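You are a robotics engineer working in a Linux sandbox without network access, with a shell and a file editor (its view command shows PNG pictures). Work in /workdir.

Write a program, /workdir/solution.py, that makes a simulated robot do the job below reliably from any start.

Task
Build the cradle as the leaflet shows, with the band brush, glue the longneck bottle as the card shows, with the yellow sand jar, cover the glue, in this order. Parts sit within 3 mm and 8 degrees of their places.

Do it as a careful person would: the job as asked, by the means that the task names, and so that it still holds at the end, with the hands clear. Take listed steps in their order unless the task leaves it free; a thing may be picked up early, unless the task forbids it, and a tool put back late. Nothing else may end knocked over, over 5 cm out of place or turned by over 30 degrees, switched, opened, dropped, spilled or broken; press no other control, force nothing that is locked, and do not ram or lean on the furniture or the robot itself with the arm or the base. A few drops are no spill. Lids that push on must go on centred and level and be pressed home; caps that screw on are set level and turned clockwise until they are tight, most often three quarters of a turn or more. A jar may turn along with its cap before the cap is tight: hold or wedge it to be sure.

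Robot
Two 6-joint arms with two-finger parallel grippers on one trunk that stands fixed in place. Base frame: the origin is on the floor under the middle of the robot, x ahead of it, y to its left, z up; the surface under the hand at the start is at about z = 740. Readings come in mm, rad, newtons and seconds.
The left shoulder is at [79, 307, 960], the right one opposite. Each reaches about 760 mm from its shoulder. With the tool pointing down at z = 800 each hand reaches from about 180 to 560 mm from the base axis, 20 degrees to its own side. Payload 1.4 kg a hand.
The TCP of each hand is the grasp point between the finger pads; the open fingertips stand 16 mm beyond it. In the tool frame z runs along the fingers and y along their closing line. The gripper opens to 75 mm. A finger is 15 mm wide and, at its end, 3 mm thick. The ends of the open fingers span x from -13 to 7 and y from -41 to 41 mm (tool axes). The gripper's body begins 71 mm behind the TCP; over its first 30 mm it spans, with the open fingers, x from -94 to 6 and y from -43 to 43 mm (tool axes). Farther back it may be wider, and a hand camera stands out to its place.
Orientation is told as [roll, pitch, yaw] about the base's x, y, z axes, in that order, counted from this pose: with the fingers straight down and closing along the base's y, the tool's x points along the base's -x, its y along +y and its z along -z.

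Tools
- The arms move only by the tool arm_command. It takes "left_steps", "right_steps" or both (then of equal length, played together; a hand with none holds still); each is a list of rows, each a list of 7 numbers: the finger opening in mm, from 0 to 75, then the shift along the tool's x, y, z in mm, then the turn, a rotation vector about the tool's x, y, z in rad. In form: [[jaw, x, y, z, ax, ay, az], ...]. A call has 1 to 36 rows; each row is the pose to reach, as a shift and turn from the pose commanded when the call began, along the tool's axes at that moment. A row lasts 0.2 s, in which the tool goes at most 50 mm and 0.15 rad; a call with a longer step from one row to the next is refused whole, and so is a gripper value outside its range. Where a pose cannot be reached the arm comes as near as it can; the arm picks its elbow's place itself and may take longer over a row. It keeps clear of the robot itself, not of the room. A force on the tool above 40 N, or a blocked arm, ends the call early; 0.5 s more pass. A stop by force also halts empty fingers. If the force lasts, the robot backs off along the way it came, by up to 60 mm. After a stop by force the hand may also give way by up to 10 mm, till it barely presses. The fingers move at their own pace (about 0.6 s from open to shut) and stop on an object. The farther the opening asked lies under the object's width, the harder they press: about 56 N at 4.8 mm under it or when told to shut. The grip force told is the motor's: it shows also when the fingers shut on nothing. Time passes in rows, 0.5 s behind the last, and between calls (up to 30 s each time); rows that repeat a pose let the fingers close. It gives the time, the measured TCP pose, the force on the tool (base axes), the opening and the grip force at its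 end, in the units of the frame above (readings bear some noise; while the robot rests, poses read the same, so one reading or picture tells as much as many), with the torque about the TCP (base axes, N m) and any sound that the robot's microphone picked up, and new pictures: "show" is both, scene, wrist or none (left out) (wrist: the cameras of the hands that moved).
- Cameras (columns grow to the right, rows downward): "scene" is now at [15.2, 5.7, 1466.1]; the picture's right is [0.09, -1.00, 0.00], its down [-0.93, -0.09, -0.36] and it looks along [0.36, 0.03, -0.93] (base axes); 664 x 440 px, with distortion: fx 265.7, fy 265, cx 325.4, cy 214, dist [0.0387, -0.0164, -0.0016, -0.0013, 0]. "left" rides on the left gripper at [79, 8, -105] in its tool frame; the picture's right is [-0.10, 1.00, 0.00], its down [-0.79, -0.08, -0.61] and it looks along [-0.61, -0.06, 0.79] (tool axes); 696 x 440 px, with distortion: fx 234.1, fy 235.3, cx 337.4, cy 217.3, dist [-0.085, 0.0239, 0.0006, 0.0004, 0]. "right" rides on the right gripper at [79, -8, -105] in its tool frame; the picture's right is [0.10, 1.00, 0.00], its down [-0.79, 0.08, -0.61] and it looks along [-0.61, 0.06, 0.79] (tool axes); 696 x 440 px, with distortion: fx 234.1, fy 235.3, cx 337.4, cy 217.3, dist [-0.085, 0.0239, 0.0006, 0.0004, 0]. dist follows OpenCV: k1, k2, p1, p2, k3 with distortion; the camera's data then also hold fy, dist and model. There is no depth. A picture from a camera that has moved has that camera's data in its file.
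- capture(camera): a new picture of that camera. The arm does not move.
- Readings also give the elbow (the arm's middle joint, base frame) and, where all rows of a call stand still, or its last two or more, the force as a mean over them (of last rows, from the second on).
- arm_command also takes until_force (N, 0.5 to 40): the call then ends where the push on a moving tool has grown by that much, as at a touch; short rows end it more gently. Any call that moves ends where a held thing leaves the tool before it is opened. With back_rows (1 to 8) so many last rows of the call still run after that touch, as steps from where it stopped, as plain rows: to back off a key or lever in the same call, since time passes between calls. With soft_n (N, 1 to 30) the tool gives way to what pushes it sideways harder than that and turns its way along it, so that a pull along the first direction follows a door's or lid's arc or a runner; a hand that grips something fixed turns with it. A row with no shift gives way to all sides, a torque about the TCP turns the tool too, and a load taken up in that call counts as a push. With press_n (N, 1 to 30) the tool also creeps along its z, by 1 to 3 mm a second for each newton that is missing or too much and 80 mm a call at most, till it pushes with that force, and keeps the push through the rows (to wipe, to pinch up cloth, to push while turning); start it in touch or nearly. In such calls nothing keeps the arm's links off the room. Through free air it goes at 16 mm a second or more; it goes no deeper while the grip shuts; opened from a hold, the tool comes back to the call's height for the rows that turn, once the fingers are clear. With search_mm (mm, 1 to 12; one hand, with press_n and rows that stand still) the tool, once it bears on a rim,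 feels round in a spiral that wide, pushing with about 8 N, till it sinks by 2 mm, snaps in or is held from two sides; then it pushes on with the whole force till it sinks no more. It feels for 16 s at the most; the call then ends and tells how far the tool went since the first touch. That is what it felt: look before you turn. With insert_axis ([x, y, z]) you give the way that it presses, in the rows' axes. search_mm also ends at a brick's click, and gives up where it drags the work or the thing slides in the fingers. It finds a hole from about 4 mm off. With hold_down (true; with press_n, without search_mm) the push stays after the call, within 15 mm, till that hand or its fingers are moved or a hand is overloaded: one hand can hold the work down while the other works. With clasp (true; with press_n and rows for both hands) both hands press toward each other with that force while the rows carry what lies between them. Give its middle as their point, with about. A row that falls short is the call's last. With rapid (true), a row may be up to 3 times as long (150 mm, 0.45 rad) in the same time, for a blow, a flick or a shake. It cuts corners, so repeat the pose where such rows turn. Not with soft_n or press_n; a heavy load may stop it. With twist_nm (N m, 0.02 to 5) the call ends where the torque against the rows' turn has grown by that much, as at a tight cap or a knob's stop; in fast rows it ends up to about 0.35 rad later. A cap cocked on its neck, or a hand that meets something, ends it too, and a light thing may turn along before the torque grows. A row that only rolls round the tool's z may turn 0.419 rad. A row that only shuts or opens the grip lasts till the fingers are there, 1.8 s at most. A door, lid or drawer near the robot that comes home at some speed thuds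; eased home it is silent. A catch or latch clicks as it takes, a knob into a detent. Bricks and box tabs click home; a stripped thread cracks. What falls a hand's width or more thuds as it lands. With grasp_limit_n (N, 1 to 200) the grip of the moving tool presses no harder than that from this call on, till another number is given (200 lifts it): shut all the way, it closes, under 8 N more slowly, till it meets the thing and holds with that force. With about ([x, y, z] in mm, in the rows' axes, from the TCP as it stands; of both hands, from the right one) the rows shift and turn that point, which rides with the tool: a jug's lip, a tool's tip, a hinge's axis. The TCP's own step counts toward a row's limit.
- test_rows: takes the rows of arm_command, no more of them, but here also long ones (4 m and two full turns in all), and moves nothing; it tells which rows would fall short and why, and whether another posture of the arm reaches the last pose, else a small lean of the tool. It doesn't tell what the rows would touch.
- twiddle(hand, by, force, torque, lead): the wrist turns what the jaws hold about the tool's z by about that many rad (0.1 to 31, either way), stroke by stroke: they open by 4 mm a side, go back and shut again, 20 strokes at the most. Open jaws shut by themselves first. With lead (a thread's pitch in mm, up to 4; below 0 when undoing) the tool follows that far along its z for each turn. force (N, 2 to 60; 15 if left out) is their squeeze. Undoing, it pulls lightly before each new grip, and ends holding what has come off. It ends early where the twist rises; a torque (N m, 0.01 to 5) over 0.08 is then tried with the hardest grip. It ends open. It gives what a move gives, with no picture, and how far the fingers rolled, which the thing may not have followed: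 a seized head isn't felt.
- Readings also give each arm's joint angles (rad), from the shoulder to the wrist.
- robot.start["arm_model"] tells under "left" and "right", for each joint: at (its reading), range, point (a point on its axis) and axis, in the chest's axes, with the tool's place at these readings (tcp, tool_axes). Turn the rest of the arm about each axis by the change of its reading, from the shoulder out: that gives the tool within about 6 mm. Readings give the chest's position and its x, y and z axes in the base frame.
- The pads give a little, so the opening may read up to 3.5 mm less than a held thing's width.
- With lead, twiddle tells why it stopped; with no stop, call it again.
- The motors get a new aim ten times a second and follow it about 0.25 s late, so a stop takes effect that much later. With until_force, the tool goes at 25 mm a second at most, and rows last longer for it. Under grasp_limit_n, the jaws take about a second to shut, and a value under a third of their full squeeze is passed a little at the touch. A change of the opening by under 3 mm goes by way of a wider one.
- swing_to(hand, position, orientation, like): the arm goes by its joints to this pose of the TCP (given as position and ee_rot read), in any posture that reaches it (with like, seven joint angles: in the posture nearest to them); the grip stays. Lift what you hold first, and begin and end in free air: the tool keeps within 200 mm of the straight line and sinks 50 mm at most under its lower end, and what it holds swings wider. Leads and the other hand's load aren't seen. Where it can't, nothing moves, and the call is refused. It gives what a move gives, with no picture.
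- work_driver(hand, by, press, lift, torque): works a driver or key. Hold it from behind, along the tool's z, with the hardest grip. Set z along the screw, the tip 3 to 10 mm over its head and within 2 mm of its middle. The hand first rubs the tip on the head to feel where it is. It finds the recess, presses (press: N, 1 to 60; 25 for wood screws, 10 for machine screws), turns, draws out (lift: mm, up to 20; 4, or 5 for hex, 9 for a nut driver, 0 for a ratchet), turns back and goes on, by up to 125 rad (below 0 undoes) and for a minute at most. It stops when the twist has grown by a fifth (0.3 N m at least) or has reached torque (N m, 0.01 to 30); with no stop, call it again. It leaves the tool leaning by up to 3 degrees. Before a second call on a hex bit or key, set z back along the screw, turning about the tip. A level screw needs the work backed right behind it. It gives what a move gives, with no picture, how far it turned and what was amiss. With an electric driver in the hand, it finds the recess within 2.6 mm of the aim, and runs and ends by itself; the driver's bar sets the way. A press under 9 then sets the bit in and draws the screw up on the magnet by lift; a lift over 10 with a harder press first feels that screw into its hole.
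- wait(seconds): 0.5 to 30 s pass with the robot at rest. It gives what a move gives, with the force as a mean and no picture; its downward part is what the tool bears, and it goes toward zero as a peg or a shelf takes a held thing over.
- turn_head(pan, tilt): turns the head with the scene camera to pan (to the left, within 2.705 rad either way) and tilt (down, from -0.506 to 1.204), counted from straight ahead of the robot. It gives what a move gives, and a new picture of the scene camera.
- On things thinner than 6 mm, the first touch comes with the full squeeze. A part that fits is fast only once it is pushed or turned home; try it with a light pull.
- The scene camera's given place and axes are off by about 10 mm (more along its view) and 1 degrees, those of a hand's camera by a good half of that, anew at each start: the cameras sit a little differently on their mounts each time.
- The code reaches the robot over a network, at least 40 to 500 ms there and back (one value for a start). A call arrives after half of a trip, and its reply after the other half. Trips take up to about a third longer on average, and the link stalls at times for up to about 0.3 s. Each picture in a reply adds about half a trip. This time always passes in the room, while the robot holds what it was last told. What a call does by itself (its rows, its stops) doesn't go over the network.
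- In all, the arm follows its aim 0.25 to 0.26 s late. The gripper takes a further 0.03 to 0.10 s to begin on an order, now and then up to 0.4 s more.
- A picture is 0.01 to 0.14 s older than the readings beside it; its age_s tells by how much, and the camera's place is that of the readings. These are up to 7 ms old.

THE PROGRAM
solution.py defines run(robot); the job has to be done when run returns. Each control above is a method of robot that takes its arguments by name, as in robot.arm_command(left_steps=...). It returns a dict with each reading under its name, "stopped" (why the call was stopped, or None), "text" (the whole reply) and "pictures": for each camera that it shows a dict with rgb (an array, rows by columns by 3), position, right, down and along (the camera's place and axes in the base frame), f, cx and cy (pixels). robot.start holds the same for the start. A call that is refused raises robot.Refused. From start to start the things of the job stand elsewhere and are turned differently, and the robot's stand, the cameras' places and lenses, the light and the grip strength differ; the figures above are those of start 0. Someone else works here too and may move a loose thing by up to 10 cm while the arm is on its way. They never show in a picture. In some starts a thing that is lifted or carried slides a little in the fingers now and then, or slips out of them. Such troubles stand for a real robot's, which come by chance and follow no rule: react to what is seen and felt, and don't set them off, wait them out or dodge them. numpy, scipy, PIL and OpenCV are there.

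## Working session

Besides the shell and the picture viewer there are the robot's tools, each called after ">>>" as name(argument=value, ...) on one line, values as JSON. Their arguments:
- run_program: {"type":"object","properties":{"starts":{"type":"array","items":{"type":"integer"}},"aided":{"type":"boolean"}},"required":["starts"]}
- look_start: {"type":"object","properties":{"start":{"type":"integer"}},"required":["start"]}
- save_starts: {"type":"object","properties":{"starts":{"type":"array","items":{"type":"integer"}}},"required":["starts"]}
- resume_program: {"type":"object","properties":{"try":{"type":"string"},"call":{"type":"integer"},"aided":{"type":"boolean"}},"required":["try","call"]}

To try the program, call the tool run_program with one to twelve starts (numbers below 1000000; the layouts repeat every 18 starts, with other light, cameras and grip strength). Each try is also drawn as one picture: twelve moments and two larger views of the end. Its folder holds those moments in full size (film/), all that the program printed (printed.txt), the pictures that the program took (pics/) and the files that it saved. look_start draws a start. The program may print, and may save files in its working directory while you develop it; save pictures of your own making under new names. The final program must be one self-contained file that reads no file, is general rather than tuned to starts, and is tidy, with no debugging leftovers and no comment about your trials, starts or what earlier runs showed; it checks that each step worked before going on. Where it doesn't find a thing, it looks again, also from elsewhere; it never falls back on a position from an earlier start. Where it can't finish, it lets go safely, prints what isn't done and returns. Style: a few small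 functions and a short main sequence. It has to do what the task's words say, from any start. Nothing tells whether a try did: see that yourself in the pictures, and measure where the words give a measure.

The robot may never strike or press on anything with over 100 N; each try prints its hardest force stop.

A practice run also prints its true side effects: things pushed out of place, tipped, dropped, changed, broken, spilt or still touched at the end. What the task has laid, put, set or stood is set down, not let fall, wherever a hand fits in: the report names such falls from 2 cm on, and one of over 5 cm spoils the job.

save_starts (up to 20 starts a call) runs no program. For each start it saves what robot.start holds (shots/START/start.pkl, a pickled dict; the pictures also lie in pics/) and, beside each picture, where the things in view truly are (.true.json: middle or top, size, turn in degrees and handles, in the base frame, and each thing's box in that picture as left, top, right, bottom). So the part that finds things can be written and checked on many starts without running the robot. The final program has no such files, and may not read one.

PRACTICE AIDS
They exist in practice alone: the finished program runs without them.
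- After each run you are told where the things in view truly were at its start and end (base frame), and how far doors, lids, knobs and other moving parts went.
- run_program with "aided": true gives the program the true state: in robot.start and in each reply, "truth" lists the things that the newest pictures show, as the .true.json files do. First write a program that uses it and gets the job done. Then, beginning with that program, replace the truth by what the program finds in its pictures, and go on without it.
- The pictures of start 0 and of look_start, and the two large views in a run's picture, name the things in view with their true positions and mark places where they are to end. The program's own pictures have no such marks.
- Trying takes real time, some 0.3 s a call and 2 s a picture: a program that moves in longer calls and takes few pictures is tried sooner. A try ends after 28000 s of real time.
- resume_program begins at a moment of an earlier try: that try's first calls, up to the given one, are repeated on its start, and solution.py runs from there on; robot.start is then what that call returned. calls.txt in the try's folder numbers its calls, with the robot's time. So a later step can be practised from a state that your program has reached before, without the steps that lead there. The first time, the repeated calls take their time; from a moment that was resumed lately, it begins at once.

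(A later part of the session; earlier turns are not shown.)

```bash
cd /workdir && cat src/f_bench.py src/g_handle.py
```

```text
# ---------------------------------------------------------------- things and their grips

Grip = collections.namedtuple("Grip", "cost pose width opening")
ALONG, ACROSS, ALL_ROUND = (0, 180), (90, -90), range(0, 360, 10)
ONE_WAY, EITHER_WAY = [np.eye(4)], [np.eye(4), rz(180)]
ROLLED, SPUN = [rx(roll) for roll in ALL_ROUND], [rz(yaw) for yaw in ALL_ROUND]


def grips(place, width, yaws, pitches=range(-40, 41, 10), rolls=(0,), backs=(0,), play=16, cost=0):
    """Grips down the z axis of a place: rolled about a round thing's axis, pitched about the closing line, drawn back."""
    return [Grip(cost + (pitch / 35) ** 2 + (back - backs[0]) / 2, place @ rx(roll) @ rz(yaw) @ ry(pitch) @ shift(z=back) @ DOWN,
                 width, min(75, width + play)) for roll, yaw, pitch, back in itertools.product(rolls, yaws, pitches, backs)]


def edge_grips(place, width, yaws, back):
    """Grips across a plate that lies on either face."""
    return [grip for side in (90, -90) for grip in grips(place @ ry(side), width, yaws, (-10, 0, 10), backs=(back, back + 2))]


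def patch(colour, corner, opposite):
    """Points in a box of a thing that show this colour."""
    return colour, np.add(corner, RANDOM.random((20, 3)) * np.subtract(opposite, corner))


FLAT, LOOSE = spread(8, 0.05, 0.02, 5), spread(5, 7, 7, 6)
ON_FOOT_OR_FACE = [np.eye(4), shift(z=4) @ ry(90)]


class Thing(Frame):
    """A thing on the table.

    It lies in one of its `rests`, give or take `slack`, and looks the same in all its `twins` poses.
    Its `spare` grips only serve to hand it over.  While it is `lost`, its place is a mere guess.
    """

    def __init__(self, room, name, solid, patches=(), grips=(), spare=(), rests=ONE_WAY, slack=LOOSE,
                 twins=EITHER_WAY, weight=0.2, middle=(0, 0, 0)):
        super().__init__(room, name, solid)
        self.patches, self.grips, self.spare, self.rests, self.slack = patches, grips, spare, rests, slack
        self.twins, self.weight, self.middle, self.lost = twins, weight, middle, False

    def with_load(self):
        """The thing and all that it bears."""
        return [self] + [part for other in self.room.frames if other.parent is self for part in other.with_load()]


class Bench:
    """The robot, all things of the job, and how far the job has got."""

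    def __init__(self, robot):
        self.robot, self.room = robot, Room()
        self.arms = self.left, self.right = Arm(robot, self.room, "left", 1), Arm(robot, self.room, "right", -1)
        self.left.other, self.right.other = self.right, self.left
        self.head, self.table_corners, self.site = Camera(self.room, "head"), None, None
        self.add_cradle_parts(functools.partial(Thing, self.room))
        self.add_other_things(functools.partial(Thing, self.room))
        self.knob_grip, self.jar_home, self.glued, self.sanded, self.tilt = None, None, [], [], 110
        self.pushes = np.array([(-0.9, 0, -1.5), (0.7, 0, -1.5)])

    def add_cradle_parts(self, thing):
        steep = range(-30, 31, 15)
        self.bed = thing("bed", BED, [patch("brown", (-145, -68, 0), (145, 68, 0))],
                         grips(shift(-3.5, 0, 8), 30, ACROSS, range(-30, 31, 10), play=8),
                         rests=[shift(z=16)], slack=FLAT, twins=ONE_WAY, weight=4, middle=(-4, 0, -8))
        self.cheeks = [thing("cheek", CHEEK, [patch("wood", (0, -38, 10), (0, 38, 27))], grips(shift(z=31), 9, ACROSS),
                             [grip for y in (32, -32) for grip in edge_grips(shift(0, y, 21), 41.7, ACROSS, 12)],
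                             ON_FOOT_OR_FACE) for _ in range(2)]
        self.rollers = [thing("roller", ROLLER, [patch("red", (-38, -5, 0), (38, 5, 0))],
                              grips(shift(), 22, ALONG, steep, ALL_ROUND, (3, 7, 10)), rests=[shift(z=11)],
                              twins=[way @ roll for way in EITHER_WAY for roll in ROLLED], weight=0.4) for _ in range(2)]
        self.pan = thing("pan", PAN, [patch("grey", (-25, -45, 15), (25, 45, 15))],
                         [grip for way in EITHER_WAY for grip in grips(way @ shift(30.4, 0, 22), 3, ACROSS)
                          + grips(way @ shift(0, 51.4, 22), 3, ALONG)], weight=0.4)
        self.guard = thing("guard", GUARD, [patch("white", (0, -33, 20), (0, 33, 88))], grips(shift(z=72), 5, ACROSS),
                           edge_grips(shift(z=30), 74.2, ALONG, 14), ON_FOOT_OR_FACE)
        self.fork = thing("fork", FORK, [patch("wood", (0, -25, 12), (0, 25, 48))], grips(shift(z=42), 9, ACROSS),
                          edge_grips(shift(z=20), 59.6, ALONG, 12), ON_FOOT_OR_FACE)
        self.stop = thing("end stop", STOP, [patch("wood", (0, -19, 12), (0, 19, 46))], grips(shift(z=70), 10, ACROSS),
                          edge_grips(shift(z=30), 47.4, ALONG, 12), ON_FOOT_OR_FACE)
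        self.bottle = thing("bottle", BOTTLE, [patch("green", (10, -12, 0), (150, 12, 0))],
                            grips(shift(90), 60, ALONG, steep, ALL_ROUND), rests=[shift(z=30)],
                            twins=ROLLED, weight=2, middle=(95, 0, 0))
        by_cork = (grips(shift(23.5), 23.6, [0], (-15, -30), ALL_ROUND, (6, 9))
                   + grips(shift(28), 23.6, [180], (-22, -30), ALL_ROUND, (8, 10.5)))
        otherwise = (grips(shift(63, 27.2), 13.6, [0], (0, 15, 30), ALL_ROUND, (0, 10))
                     + grips(shift(66, 27.2), 13.6, [180], (-15, -30, -45), ALL_ROUND, (11,), cost=4)
                     + grips(shift(27), 23.6, ALONG, (-45, -30, 30, 45), ALL_ROUND, (8,), cost=4)
                     + [grip for roll in ROLLED for grip in grips(shift(24.2) @ roll, 48.3, ACROSS, [0], backs=(8,), cost=6)])
        self.crank = thing("crank", CRANK, [patch("red", (53, 25, 0), (70, 29, 0)), patch("wood", (43, 0, 0), (46, 30, 0)),
                                            patch("brown", (17, -6, 0), (38, 6, 0))],
                           by_cork, by_cork + otherwise,
                           [shift(z=14) @ rx(roll) for roll in (-5, 185, 45, 135)] + [shift(z=7) @ ry(-40) @ rx(-90)],
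                           np.array([5, 5, 6, 0.3, 0.2, 0.1]), ONE_WAY)

    def add_other_things(self, thing):
        self.brush = thing("brush", BRUSH, [patch("teal", (-48, 0, 0), (70, 0, 0))],
                           grips(shift(-6), 7.6, [0], [25], ALL_ROUND, (3, 14.5)), rests=[shift(z=4)], twins=ROLLED)
        self.glue_jar = thing("glue jar", GLUE_JAR, [patch("white", (-20, -20, 70), (20, 20, 80))], slack=FLAT, twins=SPUN)
        self.sand_jar = thing("sand jar", SAND_JAR, [patch("yellow", (-15, -15, 0), (15, 15, 10))],
                              grips(shift(z=57), 45.6, ALL_ROUND, (-60, 42, 50)), slack=FLAT,
                              twins=SPUN, weight=1.3, middle=(0, 0, 30))
        self.parts_tray = thing("parts tray", tray(149.5), [patch("dark", (-120, -140, 6), (120, 40, 6))], slack=FLAT, twins=ONE_WAY)
        self.bottle_tray = thing("bottle tray", tray(80), [patch("dark", (-120, -72, 6), (120, -10, 6))], slack=FLAT, twins=ONE_WAY)
        self.leaflet = thing("leaflet", sign(210, 260, 30), [patch("white", (0.58 * z, -200, z), (0.58 * z, 200, z)) for z in (12, 250)])
        self.card = thing("card", sign(120, 208, 30), [patch("green", (0.58 * z, 30, z), (0.58 * z, 100, z)) for z in (32, 120)])
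        self.fixtures = thing("fixtures", (block(-200, 155, -430, 430, 0, 897)
                                           + block(-200, 100, -100, 100, 0, 1600).see_through()).unmarked())
        self.table = thing("table", block(0, 2000, -2000, 2000, 0, TABLE).unmarked())
        self.fixtures.local = self.table.local = np.eye(4)
# ---------------------------------------------------------------- handling things

SLIDE = np.array([2.5, 0.3, 5, 1 * DEG, 3 * DEG, 1 * DEG])


def lose(thing, why="is not where it should be"):
    """Notes that the thing has to be looked for, and returns the trouble to raise."""
    thing.lost = True
    return Trouble(f"the {thing.name} {why}")


def slant(pose):
    """The cost of a pose of the tool whose closing line is not level."""
    return 6 * pose[2, 1] ** 2 + 9 * (pose[2, 2] > -0.2)


def near_things(arm, thing):
    """The thing and those that rest on the same support within sight."""
    support = thing.parent if isinstance(thing.parent, Thing) else thing
    return [thing] + [other for other in thing.room.frames if other is not thing and support in (other, other.parent)
                      and norm(other.place - arm.tool.place) < 260]


def refit(thing, pictures, doubt, about=None):
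    """Fits a thing that has most likely stayed where it was, but may have moved by about `doubt`; tells if it was seen.

    From one side the crank looks alike at several rolls, so these are tried too.
    """
    room, most = thing.room, 0
    start = best = room.state()
    rolls = [(0.1, 1, 1, roll) for roll in range(40, 360, 40) if thing.solid is CRANK]
    for handicap, moved, order, roll in [(0, 0.1, 1, 0), (0.06, 1, 1, 0), (0.06, 1, -1, 0), *rolls]:
        room.restore(start)
        thing.local = thing.local @ rx(roll)
        thing.doubt(doubt * moved, about)
        thing.doubt((0, 0, 0, 0.3 * bool(roll), 0, 0))
        shares = [picture.fit(*thing.with_load()) for picture in pictures[::order]]
        share = (max(shares) + np.mean(shares)) / 2 - handicap
        if share > most:
            most, best = share, room.state()
            if roll: print('   ALIAS', roll, share)  # DEBUG
        if most > 0.75 - handicap:
            break
    room.restore(best)
    return most > 0


def placing(arm, thing, seats, lift):
    """A function that tells for a grip the strain at the handiest of these seats."""
    space = functools.cache(lambda width: Space(arm, [thing], width + 10, arm.other.sweep))

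    def strain(grip):
        options = [(slant(pose), pose) for pose in seats @ grip.pose if slant(pose) < 3]
        return cheapest(options, lambda pose: space(grip.width).strain(up(7, pose), up(lift, pose)))[0]
    return strain


def gripping(arm, thing, grips, onward, lift):
    """The options of these grips and their strain, with the strain of what follows."""
    space = functools.cache(lambda opening: Space(arm, [thing] * (thing.solid is BED), opening))
    pose, lying = thing.pose, thing is not arm.other.held

    def strain(grip):
        tool = pose @ grip.pose
        cost = space(grip.opening).strain(tool, tool @ shift(z=-50), up(lift, tool))
        return cost + (cost < np.inf and onward(grip))
    return [(grip.cost + cost, grip) for grip in grips if (cost := lying * slant(pose @ grip.pose)) < 3], strain


def grasp(arm, thing, grips, onward=lambda grip: 0, lift=0):
    """Shuts the fingers on a thing, looking at it on the way."""
    def choose():
        return easiest(*gripping(arm, thing, grips, onward, lift), f"grip the {thing.name}")

    grip = choose()
    views = [(-rise / 5 - jaw / 3, (jaw, up(rise, thing.pose @ grip.pose @ shift(z=-50)))) for rise in (0, 20, 40) for jaw in (75, grip.opening)]
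    arm.jaw, pose = easiest(views, lambda view: Space(arm, opening=view[0]).strain(view[1]), f"come near the {thing.name}")
    travel(arm, pose)
    picture = arm.look()
    picture.fit(*near_things(arm, thing))
    if not refit(thing, [picture], spread(4, 2, 2, 4)):
        raise lose(thing)
    grip = choose()
    arm.jaw = grip.opening
    travel(arm, thing.pose @ grip.pose @ shift(z=-45))
    if not arm.look().fit(thing):
        raise lose(thing)
    arm.slide(thing.pose @ grip.pose @ shift(z=-35), thing.pose @ grip.pose, pace=0.15)
    arm.look().fit(thing)
    arm.trim(thing.pose @ grip.pose, loose=arm.tool.pose[:3, 2], within=0.9)
    arm.grip(0, grasp_limit_n=50)
    if arm.opening < 1 or abs(arm.opening - grip.width + 1) > 4:
        raise lose(thing)


def take(arm, thing, lift=0):
    thing.attach(arm.tool)
    thing.doubt(spread(1, 1, 1, 1.5), arm.tool)
    arm.held = thing
    if lift:
        arm.slide(up(lift, arm.tool.pose))


def let_go(arm, back=45):
    """Stops pushing, opens the fingers and draws them back."""
    arm.held = None
    arm.follow([arm.angles])
    arm.jaw = min(75, arm.opening + 13)
    arm.send(arm.steps([arm.angles] * 4))
    arm.slide(arm.tool.pose @ shift(z=-back), pace=0.3, margin=-0.08)
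    arm.haven = None


def release(arm, support):
    arm.held.attach(support)
    arm.held.doubt(spread(1.5, 3, 2, 1.5))
    let_go(arm)


def hand_over(giver, onward):
    """Passes the held thing to the other hand in the air."""
    thing, taker, readings, space = giver.held, giver.other, giver.joints.readings, Space(giver)
    costs = {id(grip): onward(grip) for grip in thing.grips}
    useful = [grip._replace(cost=grip.cost + costs[id(grip)]) for grip in thing.grips if costs[id(grip)] < np.inf]

    def strain(pose):
        cost = space.strain(pose, pose @ shift(z=-60))
        if cost < np.inf:
            giver.joints.readings = giver.solve(pose) - giver.joints.local
            cost += cheapest(*gripping(taker, thing, useful, lambda grip: 0, 0))[0]
            giver.joints.readings = readings
        return cost

    offers = [(0, shift(410, 0, 980) @ rz(-giver.side * way) @ ry(-lean) @ rz(spin) @ DOWN)
              for way in (50, 90) for lean in (50, 80) for spin in range(-135, 136, 45)]
    travel(giver, easiest(offers, strain, f"hand the {thing.name} over"))
    thing.doubt(SLIDE / 2, giver.tool)
    grasp(taker, thing, useful)
    take(taker, thing)
    let_go(giver, 55)
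    park(giver)


def fetch(thing, seats, *arms, lift=35):
    """Gets the thing into one of these hands, held so that it can go to one of the seats; returns that arm."""
    for arm in arms:
        if arm.held is thing:
            return arm
    onward = {arm: placing(arm, thing, np.array(seats), lift) for arm in arms}
    plans = [(0, (arm, thing.grips, onward[arm])) for arm in arms] + [(15, (arm.other, thing.spare, lambda grip: 0)) for arm in arms]
    if arms[0].other.held is thing:
        arm, grips = arms[0].other, thing.spare
    else:
        plan = cheapest(plans, lambda plan: cheapest(*gripping(plan[0], thing, *plan[1:], lift))[0])[1]
        if plan is None:
            raise lose(thing, "lies where no hand can pick it up")
        arm, grips, then = plan
        grasp(arm, thing, grips, then, lift)
        take(arm, thing, 4 if thing.solid is BED else lift)
    if grips is thing.grips:
        return arm
    hand_over(arm, onward[arm.other])
    return arm.other


def measure(arm, support):
    """Finds where the held thing is against its support, from both hands' cameras."""
    pictures = [arm.look(), arm.other.look()]
    if not refit(support, pictures, spread(3, 0.1, 0.1, 1)):
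        raise lose(support)
    if not refit(arm.held, pictures, SLIDE, arm.tool):
        raise Trouble(f"the {arm.held.name} is not seen in the hand")
    return pictures[0]


def bring(arm, support, seats, hover):
    """Carries the held thing near the handiest of its seats, with the other hand watching; returns that seat."""
    thing, grip = arm.held, inv(arm.held.local)
    space, base = Space(arm, [thing], arm.opening + 10, arm.other.sweep), support.pose
    seat = easiest([(slant(base @ seat @ grip), seat) for seat in seats],
                   lambda seat: space.strain(base @ hover @ seat @ grip, up(7, base @ seat @ grip)), f"bring the {thing.name}")
    travel(arm, base @ hover @ seat @ grip)
    with contextlib.suppress(NoWay):
        face(arm.other, thing, arm.tool.pose[:3, 1])
    return seat


def put_down(arm, support, seats):
    """Sets the held thing down in the handiest of these seats."""
    thing = arm.held

    def at(seat, height):
        return up(height, support.pose @ seat @ inv(thing.local))

    space = Space(arm, [thing], arm.opening + 10)
    seat = easiest([(slant(at(seat, 0)) + seat[2, 3] / 2, seat) for seat in seats],
                   lambda seat: space.strain(at(seat, 3), at(seat, 40)), f"put the {thing.name} down")
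    travel(arm, at(seat, 40))
    picture = arm.look()
    picture.fit(support)
    refit(thing, [picture], SLIDE, arm.tool)
    arm.slide(at(seat, 10))
    arm.trim(at(seat, 10))
    arm.slide(at(seat, -1), pace=0.06)
    release(arm, support)


def room_at(bench, space, thing, pose):
    """How far a thing in this pose is from the table's edges and from what else is in the space."""
    points, reach = apply(pose, thing.solid.points), norm(thing.solid.points, axis=1).max()
    return min(space.distances(points).min(), ((pose[:2, 3] - bench.table_corners) * [[1], [-1]]).min() - 0.6 * reach - 10)


def put_aside(bench, arm):
    """Sets the held thing down on a free spot of the table, away from the cradle's site."""
    thing, space = arm.held, Space(arm, [bench.table])

    def cost(pose):
        from_site = norm(apply(inv(bench.site) @ pose, thing.solid.points)[:, :2], axis=1).min()
        return norm((pose - thing.pose)[:2, 3]) - 8 * min(room_at(bench, space, thing, pose), from_site - 150, 35)

    poses = [shift(x, y * arm.side, TABLE) @ rz(yaw) @ rest for x in range(230, 501, 30) for y in range(-30, 451, 30)
             for yaw in range(0, 360, 90) for rest in thing.rests[:2]]
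    poses = [pose @ twin for pose in sorted(poses, key=cost)[:32] for twin in (ROLLED if thing is bench.crank else thing.twins)]
    put_down(arm, bench.table, [up(TABLE + gap - apply(pose, thing.solid.edges[:, 0])[:, 2].min(), pose) for pose in poses for gap in (0, 5)])
    thing.lost = True
```

```bash
cd /workdir && cat src/h_find.py src/i_build.py
```

```text
# ---------------------------------------------------------------- finding things

SURE = 0.35
BRUSH_REST = shift(-42.4, -45, 25.3)


def look_round(bench, pan):
    data = bench.robot.turn_head(pan=pan, tilt=1.05)["pictures"]["scene"]
    pose = shift(*data["position"])
    pose[:3, :3] = Rotation.from_matrix(np.c_[data["right"], data["down"], data["along"]]).as_matrix()
    bench.head.assume(None, pose, spread(10, 15, 1, 1))
    return Picture(bench.head, data)


def see_table(bench, picture):
    """Finds the edges of the blue table top, and takes all beyond its left edge for a wall."""
    mask = cv2.morphologyEx(np.uint8(picture.mask("blue")), cv2.MORPH_OPEN, np.ones((5, 5)))
    if mask.sum() < 2000:
        raise Trouble("the table is not seen")
    eye = picture.camera.place
    places = eye + picture.rays(np.argwhere(mask)[:, ::-1]) * (TABLE - eye[2])
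    bench.table_corners = np.percentile(places[:, :2], (0.5, 99.5), axis=0)
    bench.fixtures.solid += block(-200, 2000, bench.table_corners[1, 1], 2000, 0, 2000).unmarked()


def from_above(thing, rest):
    """Short pieces of the edges that a resting thing and its load show from above, and their patches."""
    parts = [(part, rest @ inv(thing.pose) @ part.pose) for part in thing.with_load()]
    edges = []
    for part, pose in parts:
        facing = part.solid.edges[:, 2:] @ pose[2, :3]
        edges += list(apply(pose, part.solid.edges[(facing.max(1) > 0.01) & ((facing.min(1) <= 0.01) | part.solid.sharp), :2]))
    starts, ends = np.array(edges).transpose(1, 0, 2)
    lengths = norm(ends - starts, axis=1)
    marks = np.linspace(0, lengths.sum(), 70, endpoint=False)
    which = np.searchsorted(lengths.cumsum(), marks)
    along = unit(ends - starts)[which]
    points = ends[which] - along * (lengths.cumsum()[which] - marks)[:, None]
    return points, points + along, [(colour, apply(pose, spots)) for part, pose in parts for colour, spots in part.patches]


def placed(places, points):
    """The points for each place on the table, given as x, y and yaw."""
    (x, y, z), (ahead, left, yaw) = np.atleast_3d(np.float32(points).T), np.array(places.T, np.float32, order="C")
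    cos, sin = np.cos(yaw), np.sin(yaw)
    return np.array(np.broadcast_arrays(ahead + cos * x - sin * y, left + sin * x + cos * y, TABLE + z)).T


def settle(picture, rays, starts, ends, patches):
    """Throws many copies of a shape onto these lines of sight and lets the best of them climb; returns scores and places."""
    def rate(places, blur):
        if len(places) > 800:
            return np.concatenate([rate(half, blur) for half in np.array_split(places, 2)])
        pixels = picture.pixels(placed(places, starts))
        normals = (picture.pixels(placed(places, ends)) - pixels)[..., ::-1] * np.float32([1, -1])
        colours = np.mean([picture.colour_share(colour, placed(places, spots)) for colour, spots in patches], 0)
        return picture.edge_score(pixels, normals, blur) * (0.15 + colours ** 2)

    eye, places = picture.camera.place, np.c_[np.zeros((12000, 2)), RANDOM.uniform(0, 2 * np.pi, 12000)]
    spots = placed(places, RANDOM.choice(patches[0][1], (len(places), 1)))[:, 0]
    places[:, :2] = (eye + RANDOM.choice(rays, len(places)) * (spots[:, 2:] - eye[2]) - spots)[:, :2]
    step = (eye[2] - TABLE) / picture.focus[0] / np.array([1, 1, norm(starts[:, :2], axis=1).mean()])
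    scores = rate(places, 8) + rate(places, 4)
    for blur, keep in ((8, 900), (4, 600), (4, 400), (4, 300), (2, 200), (2, 150), (1, 100), (1, 100)):
        places = places[np.argsort(-scores)[:keep], None] + RANDOM.normal(size=(keep, 10, 3)) * step * np.linspace(0, blur, 10)[:, None]
        scores = rate(places.reshape(-1, 3), blur).reshape(keep, -1)
        places, scores = places[range(keep), scores.argmax(1)], scores.max(1)
    return zip(scores, places)


def likely_poses(bench, picture, thing, corners, apart, height=0):
    """Where a thing may lie between these corners, best first, and this far apart."""
    eye, (colour, spots) = picture.camera.place, thing.patches[0]
    known = bench.room.triangles(but=(bench.bed, bench.parts_tray, bench.bottle_tray, *thing.with_load())) - eye

    def open_rays(pixels):
        """The lines of sight that reach the table between the corners and meet no known thing."""
        rays = picture.rays(pixels) if len(pixels) else np.zeros((0, 3))
        sights = rays * (TABLE + 1 - eye[2])
        places = (eye + sights)[:, :2]
        return rays[((places > corners[0]) & (places < corners[1])).all(1) & ~hidden(sights, known)]

    rays = open_rays(RANDOM.permutation(np.argwhere(picture.mask(colour)))[:12000, ::-1])
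    tries = [(score, shift(x, y, TABLE) @ turn(2, yaw) @ rest) for rest in up(height, thing.rests) if len(rays)
             for score, (x, y, yaw) in settle(picture, rays, *from_above(thing, rest))]
    poses = []
    for score, pose in sorted(tries, key=lambda entry: -entry[0]):
        if (score > 0.15 and len(poses) < 5 and all(misfit(thing, pose, other) > apart for other in poses)
                and len(open_rays(picture.pixels(apply(pose, spots)))) > 0.4 * len(spots)):
            poses.append(pose)
            SCORES.append(round(score, 2))  # DEBUG
    return poses


def misfit(thing, pose, other):
    """How far apart two poses of a thing are, unless it looks the same in them."""
    points = thing.solid.points[::len(thing.solid.points) // 20 + 1]
    return norm((pose @ thing.twins - other) @ np.c_[points, np.ones(len(points))].T, axis=1).mean(1).min()
SCORES = []  # DEBUG


def agreement(picture, thing):
    """Fits a thing and its load to the picture, and tells how well edges and colours then agree (0 to 1)."""
    parts = thing.with_load()
    share = picture.fit(*parts) and picture.weakest_half
    colours = [picture.colour_share(colour, apply(part.pose, spots)) for part in parts for colour, spots in part.patches]
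    in_view = picture.in_view(thing)
    print('   agreement', thing.name, round(share, 2), np.round(colours, 1), round(in_view, 2), thing.place.round())  # DEBUG
    return share * (0.3 + 0.7 * np.mean(colours)) * min(1, in_view / (0.5 if parts[1:] else 0.8)) ** 2


def bring_to_rest(bench, picture, thing):
    """Moves a thing along its line of sight, which one picture leaves in doubt, until it touches what is under it."""
    space, points = Space(bench.left, [thing]), apply(thing.pose, thing.solid.points)
    steps = np.outer(np.arange(-14, 15), unit(thing.place - picture.camera.place))
    thing.local = shift(*min(steps, key=lambda step: abs(space.distances(points + step).min()) + norm(step) / 3)) @ thing.local
    thing.doubt(spread(2, 2, 2, 1))


def spot(bench, picture, thing):
    """Finds a thing in a close picture, where it is thought to be or near there; tells if it did."""
    thing.attach(None)
    start = best = bench.room.state()
    most, guess, near = SURE, thing.pose, thing.place[:2] + [[-150], [150]]
    for height in [0] if thing.slack is FLAT else [2, 18, 40]:
        for pose in [guess] * (height < 9) + likely_poses(bench, picture, thing, near, 10, height):
            thing.assume(None, pose, thing.slack)
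            score = agreement(picture, thing) - height / 500
            if score > most:
                most, best = score, bench.room.state()
            bench.room.restore(start)
        if most > 0.6:
            break
    bench.room.restore(best)
    if most > SURE and thing.slack is not FLAT:
        bring_to_rest(bench, picture, thing)
    print('   spot', thing.name, round(most, 2), thing.place.round(), truth_error(thing))  # DEBUG
    return most > SURE


def look_closely(bench, thing):
    arm = min(bench.arms, key=lambda arm: norm(thing.place - arm.foot.place) + 300 * bool(arm.held))
    park(arm.other)
    face(arm, thing, distance=260)
    return spot(bench, arm.look(), thing)


def overviews(bench):
    """Pictures of the whole table: from the head, then from the hands."""
    for pan in (0, 0.6, -0.6):
        park(*bench.arms)
        yield look_round(bench, pan)
    for (x, y, lean), arm in itertools.product(((250, 400, 0), (290, 130, 0), (430, 300, 15)), bench.arms):
        park(arm.other)
        travel(arm, shift(x, y * arm.side, 975) @ ry(-lean) @ DOWN)
        yield arm.look()


def find(bench, thing):
    """Looks for a lost thing where it was and then all over the table, until a close look shows it."""
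    guesses = (pose for picture in overviews(bench) for pose in likely_poses(bench, picture, thing, bench.table_corners, 60)[:2])
    searched = [NOWHERE[:3, 3]]
    for pose in itertools.chain([thing.pose], guesses):
        if norm(pose[:3, 3] - searched, axis=1).min() > 40:
            searched.append(pose[:3, 3])
            thing.assume(None, pose, thing.slack)
            with contextlib.suppress(NoWay):
                if look_closely(bench, thing):
                    thing.lost = False
                    return
    raise Trouble(f"the {thing.name} is not to be found")


def pack_trays(bench):
    """Expects each part in the rests that its tray has for it."""
    for part, rest in zip((*bench.cheeks, bench.stop, bench.fork, bench.guard, *bench.rollers),
                          (shift(-95, 75, 6), shift(-40, 75, 6), shift(15, 75, 6), shift(75, 75, 6),
                           shift(-62, -2, 6) @ rz(90), shift(-62, -105, 22), shift(-62, -50, 22))):
        part.assume(bench.parts_tray, rest, spread(0.5, 0.2, 0.5, 0.5))
    bench.bottle.assume(bench.bottle_tray, shift(-116, 28, 39), spread(0.7, 0.3, 0.3, 0.3))
    bench.brush.assume(bench.bottle_tray, BRUSH_REST, spread(0.7, 0.3, 0.7, 0.3))


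def survey(bench):
    """Finds all things roughly from the head, and then each of them closely."""
    park(*bench.arms)
    for arm in bench.arms:
        arm.look().fit(arm.tool)
    picture = look_round(bench, 0)
    see_table(bench, picture)
    pack_trays(bench)
    things = bench.bed, bench.parts_tray, bench.bottle_tray, bench.glue_jar, bench.sand_jar, bench.crank, bench.pan
    for thing in (bench.leaflet, bench.card, *things):
        thing.assume(None, [*likely_poses(bench, picture, thing, bench.table_corners, 30), NOWHERE][0], 2 * FLAT)
        if thing not in things and agreement(picture, thing) < SURE:
            thing.local = NOWHERE
    find(bench, bench.bed)
    for arm in bench.arms:
        park(arm.other)
        face(arm, bench.bed, unit(np.array([-1, arm.side, 1.5])), 260)
        arm.look().fit(bench.bed)
    for thing in things[1:]:
        find(bench, thing)


def glance(bench):
    """Unless a hand is busy, checks from the head that the tall things still stand where they were."""
    if bench.left.held or bench.right.held:
        return
    park(*bench.arms)
    picture = look_round(bench, 0)
    picture.fit(*bench.bed.with_load(), bench.parts_tray, bench.bottle_tray)
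    for thing in (bench.leaflet, bench.card):
        refit(thing, [picture], 3 * FLAT)
    for jar in (bench.glue_jar, bench.sand_jar):
        if not jar.parent and picture.colour_share(jar.patches[0][0], apply(jar.pose, jar.patches[0][1])) < 0.3:
            find(bench, jar)
# ---------------------------------------------------------------- building the cradle

ROLLER_WAY = [shift(z=27), shift(-4, 0, 27) @ ry(6), shift(-4, 0, 19) @ ry(6), shift(1, 0, 19) @ ry(6), shift(1, 0, 15), shift(z=15)]
BOTTLE_WAY = [shift(4, 0, 22), shift(4, 0, 8), shift(2, 0, 6)]
BOTTLE_SEAT = shift(-128.6, 0, 53)
CRANK_SEAT = shift(213.3)
CRANK_PLACE = BOTTLE_SEAT @ CRANK_SEAT
BOTTLE_HOLDS = [grip for x in (30, 45, 60, 75, 90) for lean in (15, 25, 35)
                for grip in grips(shift(x), 60, [0], [-lean], ALL_ROUND, cost=(x + 40 - 2 * lean) / 12)]


def cradle_parts(bench):
    """The leaflet's steps 2 to 6: each part, its seat in the bed, and how it goes in."""
    return [(bench.cheeks[0], shift(-117.6, 0, -10), sink, (0, 34.5, 0)),
            (bench.cheeks[1], shift(-24.6, 0, -10), sink, (0, 34.5, 0)),
            (bench.rollers[1], shift(-71.1, -24, 19.7), lay, ROLLER_WAY),
            (bench.rollers[0], shift(-71.1, 24, 19.7), lay, ROLLER_WAY),
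            (bench.pan, shift(42.1, 0, -10), sink, (31, 52, 0)),
            (bench.stop, shift(-136.6, 0, -10), sink, (0, 15.5, 0)),
            (bench.fork, shift(89.1, 0, -10), sink, (0, 23.7, 0)),
            (bench.guard, shift(42.1, 62.1, -10) @ rz(90), sink, (0, 37, 0)),
            (bench.bottle, BOTTLE_SEAT, lay, BOTTLE_WAY)]


def on_table(bed):
    return shift(*bed.place[:2], TABLE + 16) @ rz(heading(bed.pose[:, 0]))


def bed_way(arm, goal):
    """Poses of the held bed from where it is to the goal, as low over the table as the other things allow."""
    bed, space = arm.held, Space(arm)
    start, rim = np.r_[bed.place[:2], heading(bed.pose[:, 0])], BED.points[BED.points[:, 2] < -1]
    turns = wrapped(heading(goal[:, 0]) - start[2])
    for attempt in range(900):
        lift = (4, 20, 36)[attempt // 300]
        corners = np.linspace(start, np.r_[goal[:2, 3], start[2] + turns - attempt % 2 * np.copysign(360, turns)], 5)
        corners[1:-1] += (RANDOM.normal(size=3) + 0.5 * RANDOM.normal(size=(3, 3))) * (40, 20, 15) * min(1, attempt % 300 / 40)
        poses = [shift(x, y, TABLE + 16 + lift) @ rz(yaw) for x, y, yaw in resample(corners, range(5), np.linspace(0, 4, 41))]
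        if all(arm.solve(pose @ inv(bed.local)) is not None and space.distances(apply(pose, rim)).min() > min(lift - 1, 8)
               for pose in poses[2:]):
            print('   bed way', attempt)  # DEBUG
            return poses
    raise NoWay("no room to turn the bed")


def bed_stage(bench):
    """The pose nearest to its site that the bed can be brought to in one grip."""
    bed, free = bench.bed, Space(bench.left, [bench.bed, bench.table])
    turns = wrapped(heading(bed.pose[:, 0]) - heading(bench.site[:, 0]))
    goals = [(0, bench.site)] + [(10 + 10 * abs(share - 0.5) + np.hypot(x, y) / 20, shift(x, y) @ bench.site @ rz(share * turns))
                                 for share in np.arange(0.2, 0.85, 0.1) for x in (-30, 0, 30) for y in (-30, 0, 30)]

    def strain(goal):
        return min(cheapest(*gripping(arm, bed, bed.grips, placing(arm, bed, goal[None], 45), 45))[0] for arm in bench.arms)

    return easiest([goal for goal in goals if room_at(bench, free, bed, goal[1]) > 3], strain, "turn the bed")


def move_bed(bench, goal):
    bed = bench.bed
    arm = fetch(bed, [goal], *bench.arms, lift=45)
    try:
        arm.slide(*[pose @ inv(bed.local) for pose in bed_way(arm, goal)], pace=0.5)
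    finally:
        arm.press(on_table(bed) @ inv(bed.local), (0, 0, 0), -4 * UP)
        bed.assume(None, on_table(bed), spread(4, 0.05, 0.02, 2))
        bed.lost = True
        let_go(arm)
    if not arm.look().fit(bed):
        raise lose(bed)
    bed.lost = False


def sink(arm, bed, seat, half):
    """Sets the held part's foot, of this half size, into its slot: one corner first, then along to the slot's end, then down."""
    thing = arm.held
    camera, grip = apply(inv(thing.pose), [arm.camera.place, arm.tool.place])
    way = np.sign(np.where(abs(grip) > 25, -grip, camera) * half)
    corner, axes = way * half, (bed.pose @ seat)[:3, :3]
    slopes = way * 5 / (2 * np.array(half) - 5) / DEG
    tilt = shift(*corner) @ rx(-slopes[1]) @ ry(slopes[0]) @ shift(*-corner)

    def goal(height, inset=0, tilt=tilt):
        return bed.pose @ seat @ shift(*(height * UP - inset * way)) @ tilt @ inv(thing.local)

    def press(pose, forces, point, height):
        for force, shake in zip(forces, (None, 4 * axes[:, 0], 4 * axes[:, 0])):
            arm.press(pose, apply(thing.local, (0, 0, 0)), axes @ force, shake)
            print('   press', height, apply(inv(bed.pose @ seat) @ thing.pose, point) - point, rel(bed.pose @ seat, thing.pose))  # DEBUG
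            if apply(inv(bed.pose @ seat) @ thing.pose, point)[2] < height:
                break

    arm.slide(goal(17, 5))
    measure(arm, bed)
    arm.trim(goal(14, 5), apply(thing.local, corner))
    print('   trim', rel(goal(14, 5) @ thing.local, thing.pose))  # DEBUG
    press(goal(4, 5), [-1.5 * UP] * 2, corner, 7)
    press(goal(3, -1), [push * way - 1.5 * UP for push in (1.5, 2.3, 3.3)], np.zeros(3), 3.2 + 2.3 * way @ way)
    press(goal(0, 0, np.eye(4)), [push * way - 2.5 * UP for push in (0.5, 0.5, 2)], np.zeros(3), 2)


def lay(arm, bed, seat, way):
    """Lays the held round thing into its bearings, by way of these offsets along the bed's axes."""
    thing, middle = arm.held, seat[:3, 3]

    def goal(offset=np.eye(4)):
        return bed.pose @ shift(*middle) @ offset @ shift(*-middle) @ seat @ inv(thing.local)

    arm.slide(goal(way[0]))
    measure(arm, bed)
    arm.trim(goal(way[0]))
    arm.slide(*map(goal, way[1:]), pace=0.06)
    arm.trim(goal(way[-1]))
    print('   trim', rel(goal(way[-1]) @ thing.local, thing.pose))  # DEBUG
    arm.slide(goal(), pace=0.06)
    if (inv(bed.pose) @ thing.pose)[2, 3] > middle[2] + 3:
        arm.press(goal(), (0, 0, 0), -1.5 * UP)
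    print('   down', rel(goal() @ thing.local, thing.pose))  # DEBUG


def sits(thing, seat, within):
    """Whether the thing is this close to its seat, in any of its twin poses."""
    ends = thing.solid.points * ((1, 0, 0) if len(thing.twins) > 2 else 1)
    return norm(apply(thing.pose, ends) - apply(seat, ends), axis=1).mean() < within


def set_part(bench, thing, seat, put, how):
    """Puts a part into its seat in the bed and checks that it sits."""
    bed, lift = bench.bed, 55 if thing is bench.bottle else 38
    glance(bench)
    seats = seat @ thing.twins
    arm = fetch(thing, bed.pose @ seats, *bench.arms, lift=lift)
    seat = bring(arm, bed, seats, shift(4, 0, lift))
    measure(arm, bed)
    put(arm, bed, seat, how)
    if not sits(thing, bed.pose @ seat, 6):
        raise Trouble(f"the {thing.name} did not go home")
    release(arm, bed)
    pictures = [arm.other.look(), arm.look()]
    refit(bed, pictures, spread(3, 0.1, 0.1, 1))
    thing.assume(bed, seat, spread(0.5, 0.3, 1, 0.5))
    if not (refit(thing, pictures, spread(3, 5, 4, 3), bed) and sits(thing, bed.pose @ seat, 3)):
        raise lose(thing)
    print('   sits', rel(bed.pose @ seat, thing.pose))  # DEBUG


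def clicked(reply):
    return any(sound in str(reply.get("heard")) for sound in ("snap", "click"))


def press_crank(arm, bottle, seat):
    """Pushes the held crank into the bottle, which the other hand holds against it; tells if it clicked."""
    crank, holder, axis = arm.held, arm.other, bottle.pose[:3, 0]
    tip = crank.local[:3, 3]

    def goal(out):
        return bottle.pose @ shift(out) @ seat @ inv(crank.local)

    arm.slide(goal(17), pace=0.06)
    arm.trim(goal(17), tip, axis, 0.5)
    print('   trim', rel(bottle.pose @ seat, crank.pose))  # DEBUG
    arm.slide(goal(4), pace=0.05)
    print('   in', rel(bottle.pose @ seat, crank.pose), tr('crank', 'longn'))  # DEBUG
    if (inv(bottle.pose @ seat) @ crank.pose)[0, 3] > 10:
        return False
    home, hold = arm.straight(goal(0), goal(0))[-1:] * 3, [holder.angles] * 3
    for force in np.arange(2, 13, 1.5):
        reply = arm.send(arm.steps(home, (tip, -force * axis)), holder.steps(hold, ((0, 0, 0), min(force, 8) * axis - 3 * UP)))
        print('   push', force, rel(bottle.pose @ seat, crank.pose), tr('crank', 'longn', 'stop'))  # DEBUG
        if clicked(reply) or reply["stopped"]:
            break
    return clicked(arm.send(arm.steps(home), holder.steps(hold))) or clicked(reply)


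def set_crank(bench):
    bed, bottle, crank = bench.bed, bench.bottle, bench.crank
    if bottle.parent is crank:
        return
    glance(bench)
    seats = CRANK_SEAT @ ROLLED
    arm = fetch(crank, bottle.pose @ seats, bench.left)
    seat = bring(arm, bottle, seats, shift(35))
    measure(arm, bed)
    arm.slide(bottle.pose @ shift(24) @ seat @ inv(crank.local))
    measure(arm, bed)
    grasp(arm.other, bottle, BOTTLE_HOLDS)
    for _ in range(3):
        measure(arm, bottle)
        if press_crank(arm, bottle, seat):
            break
        arm.slide(bottle.pose @ shift(24) @ seat @ inv(crank.local))
    else:
        raise Trouble("the crank did not click")
    crank.assume(bed, CRANK_PLACE @ rx(roll_of(inv(bed.pose) @ crank.pose)), (2, 0.4, 0.4, 0.2, 0.005, 0.005))
    bottle.assume(crank, inv(CRANK_SEAT), spread(0.5, 0.3, 0.2, 0.2))
    let_go(arm)
    let_go(arm.other)
```

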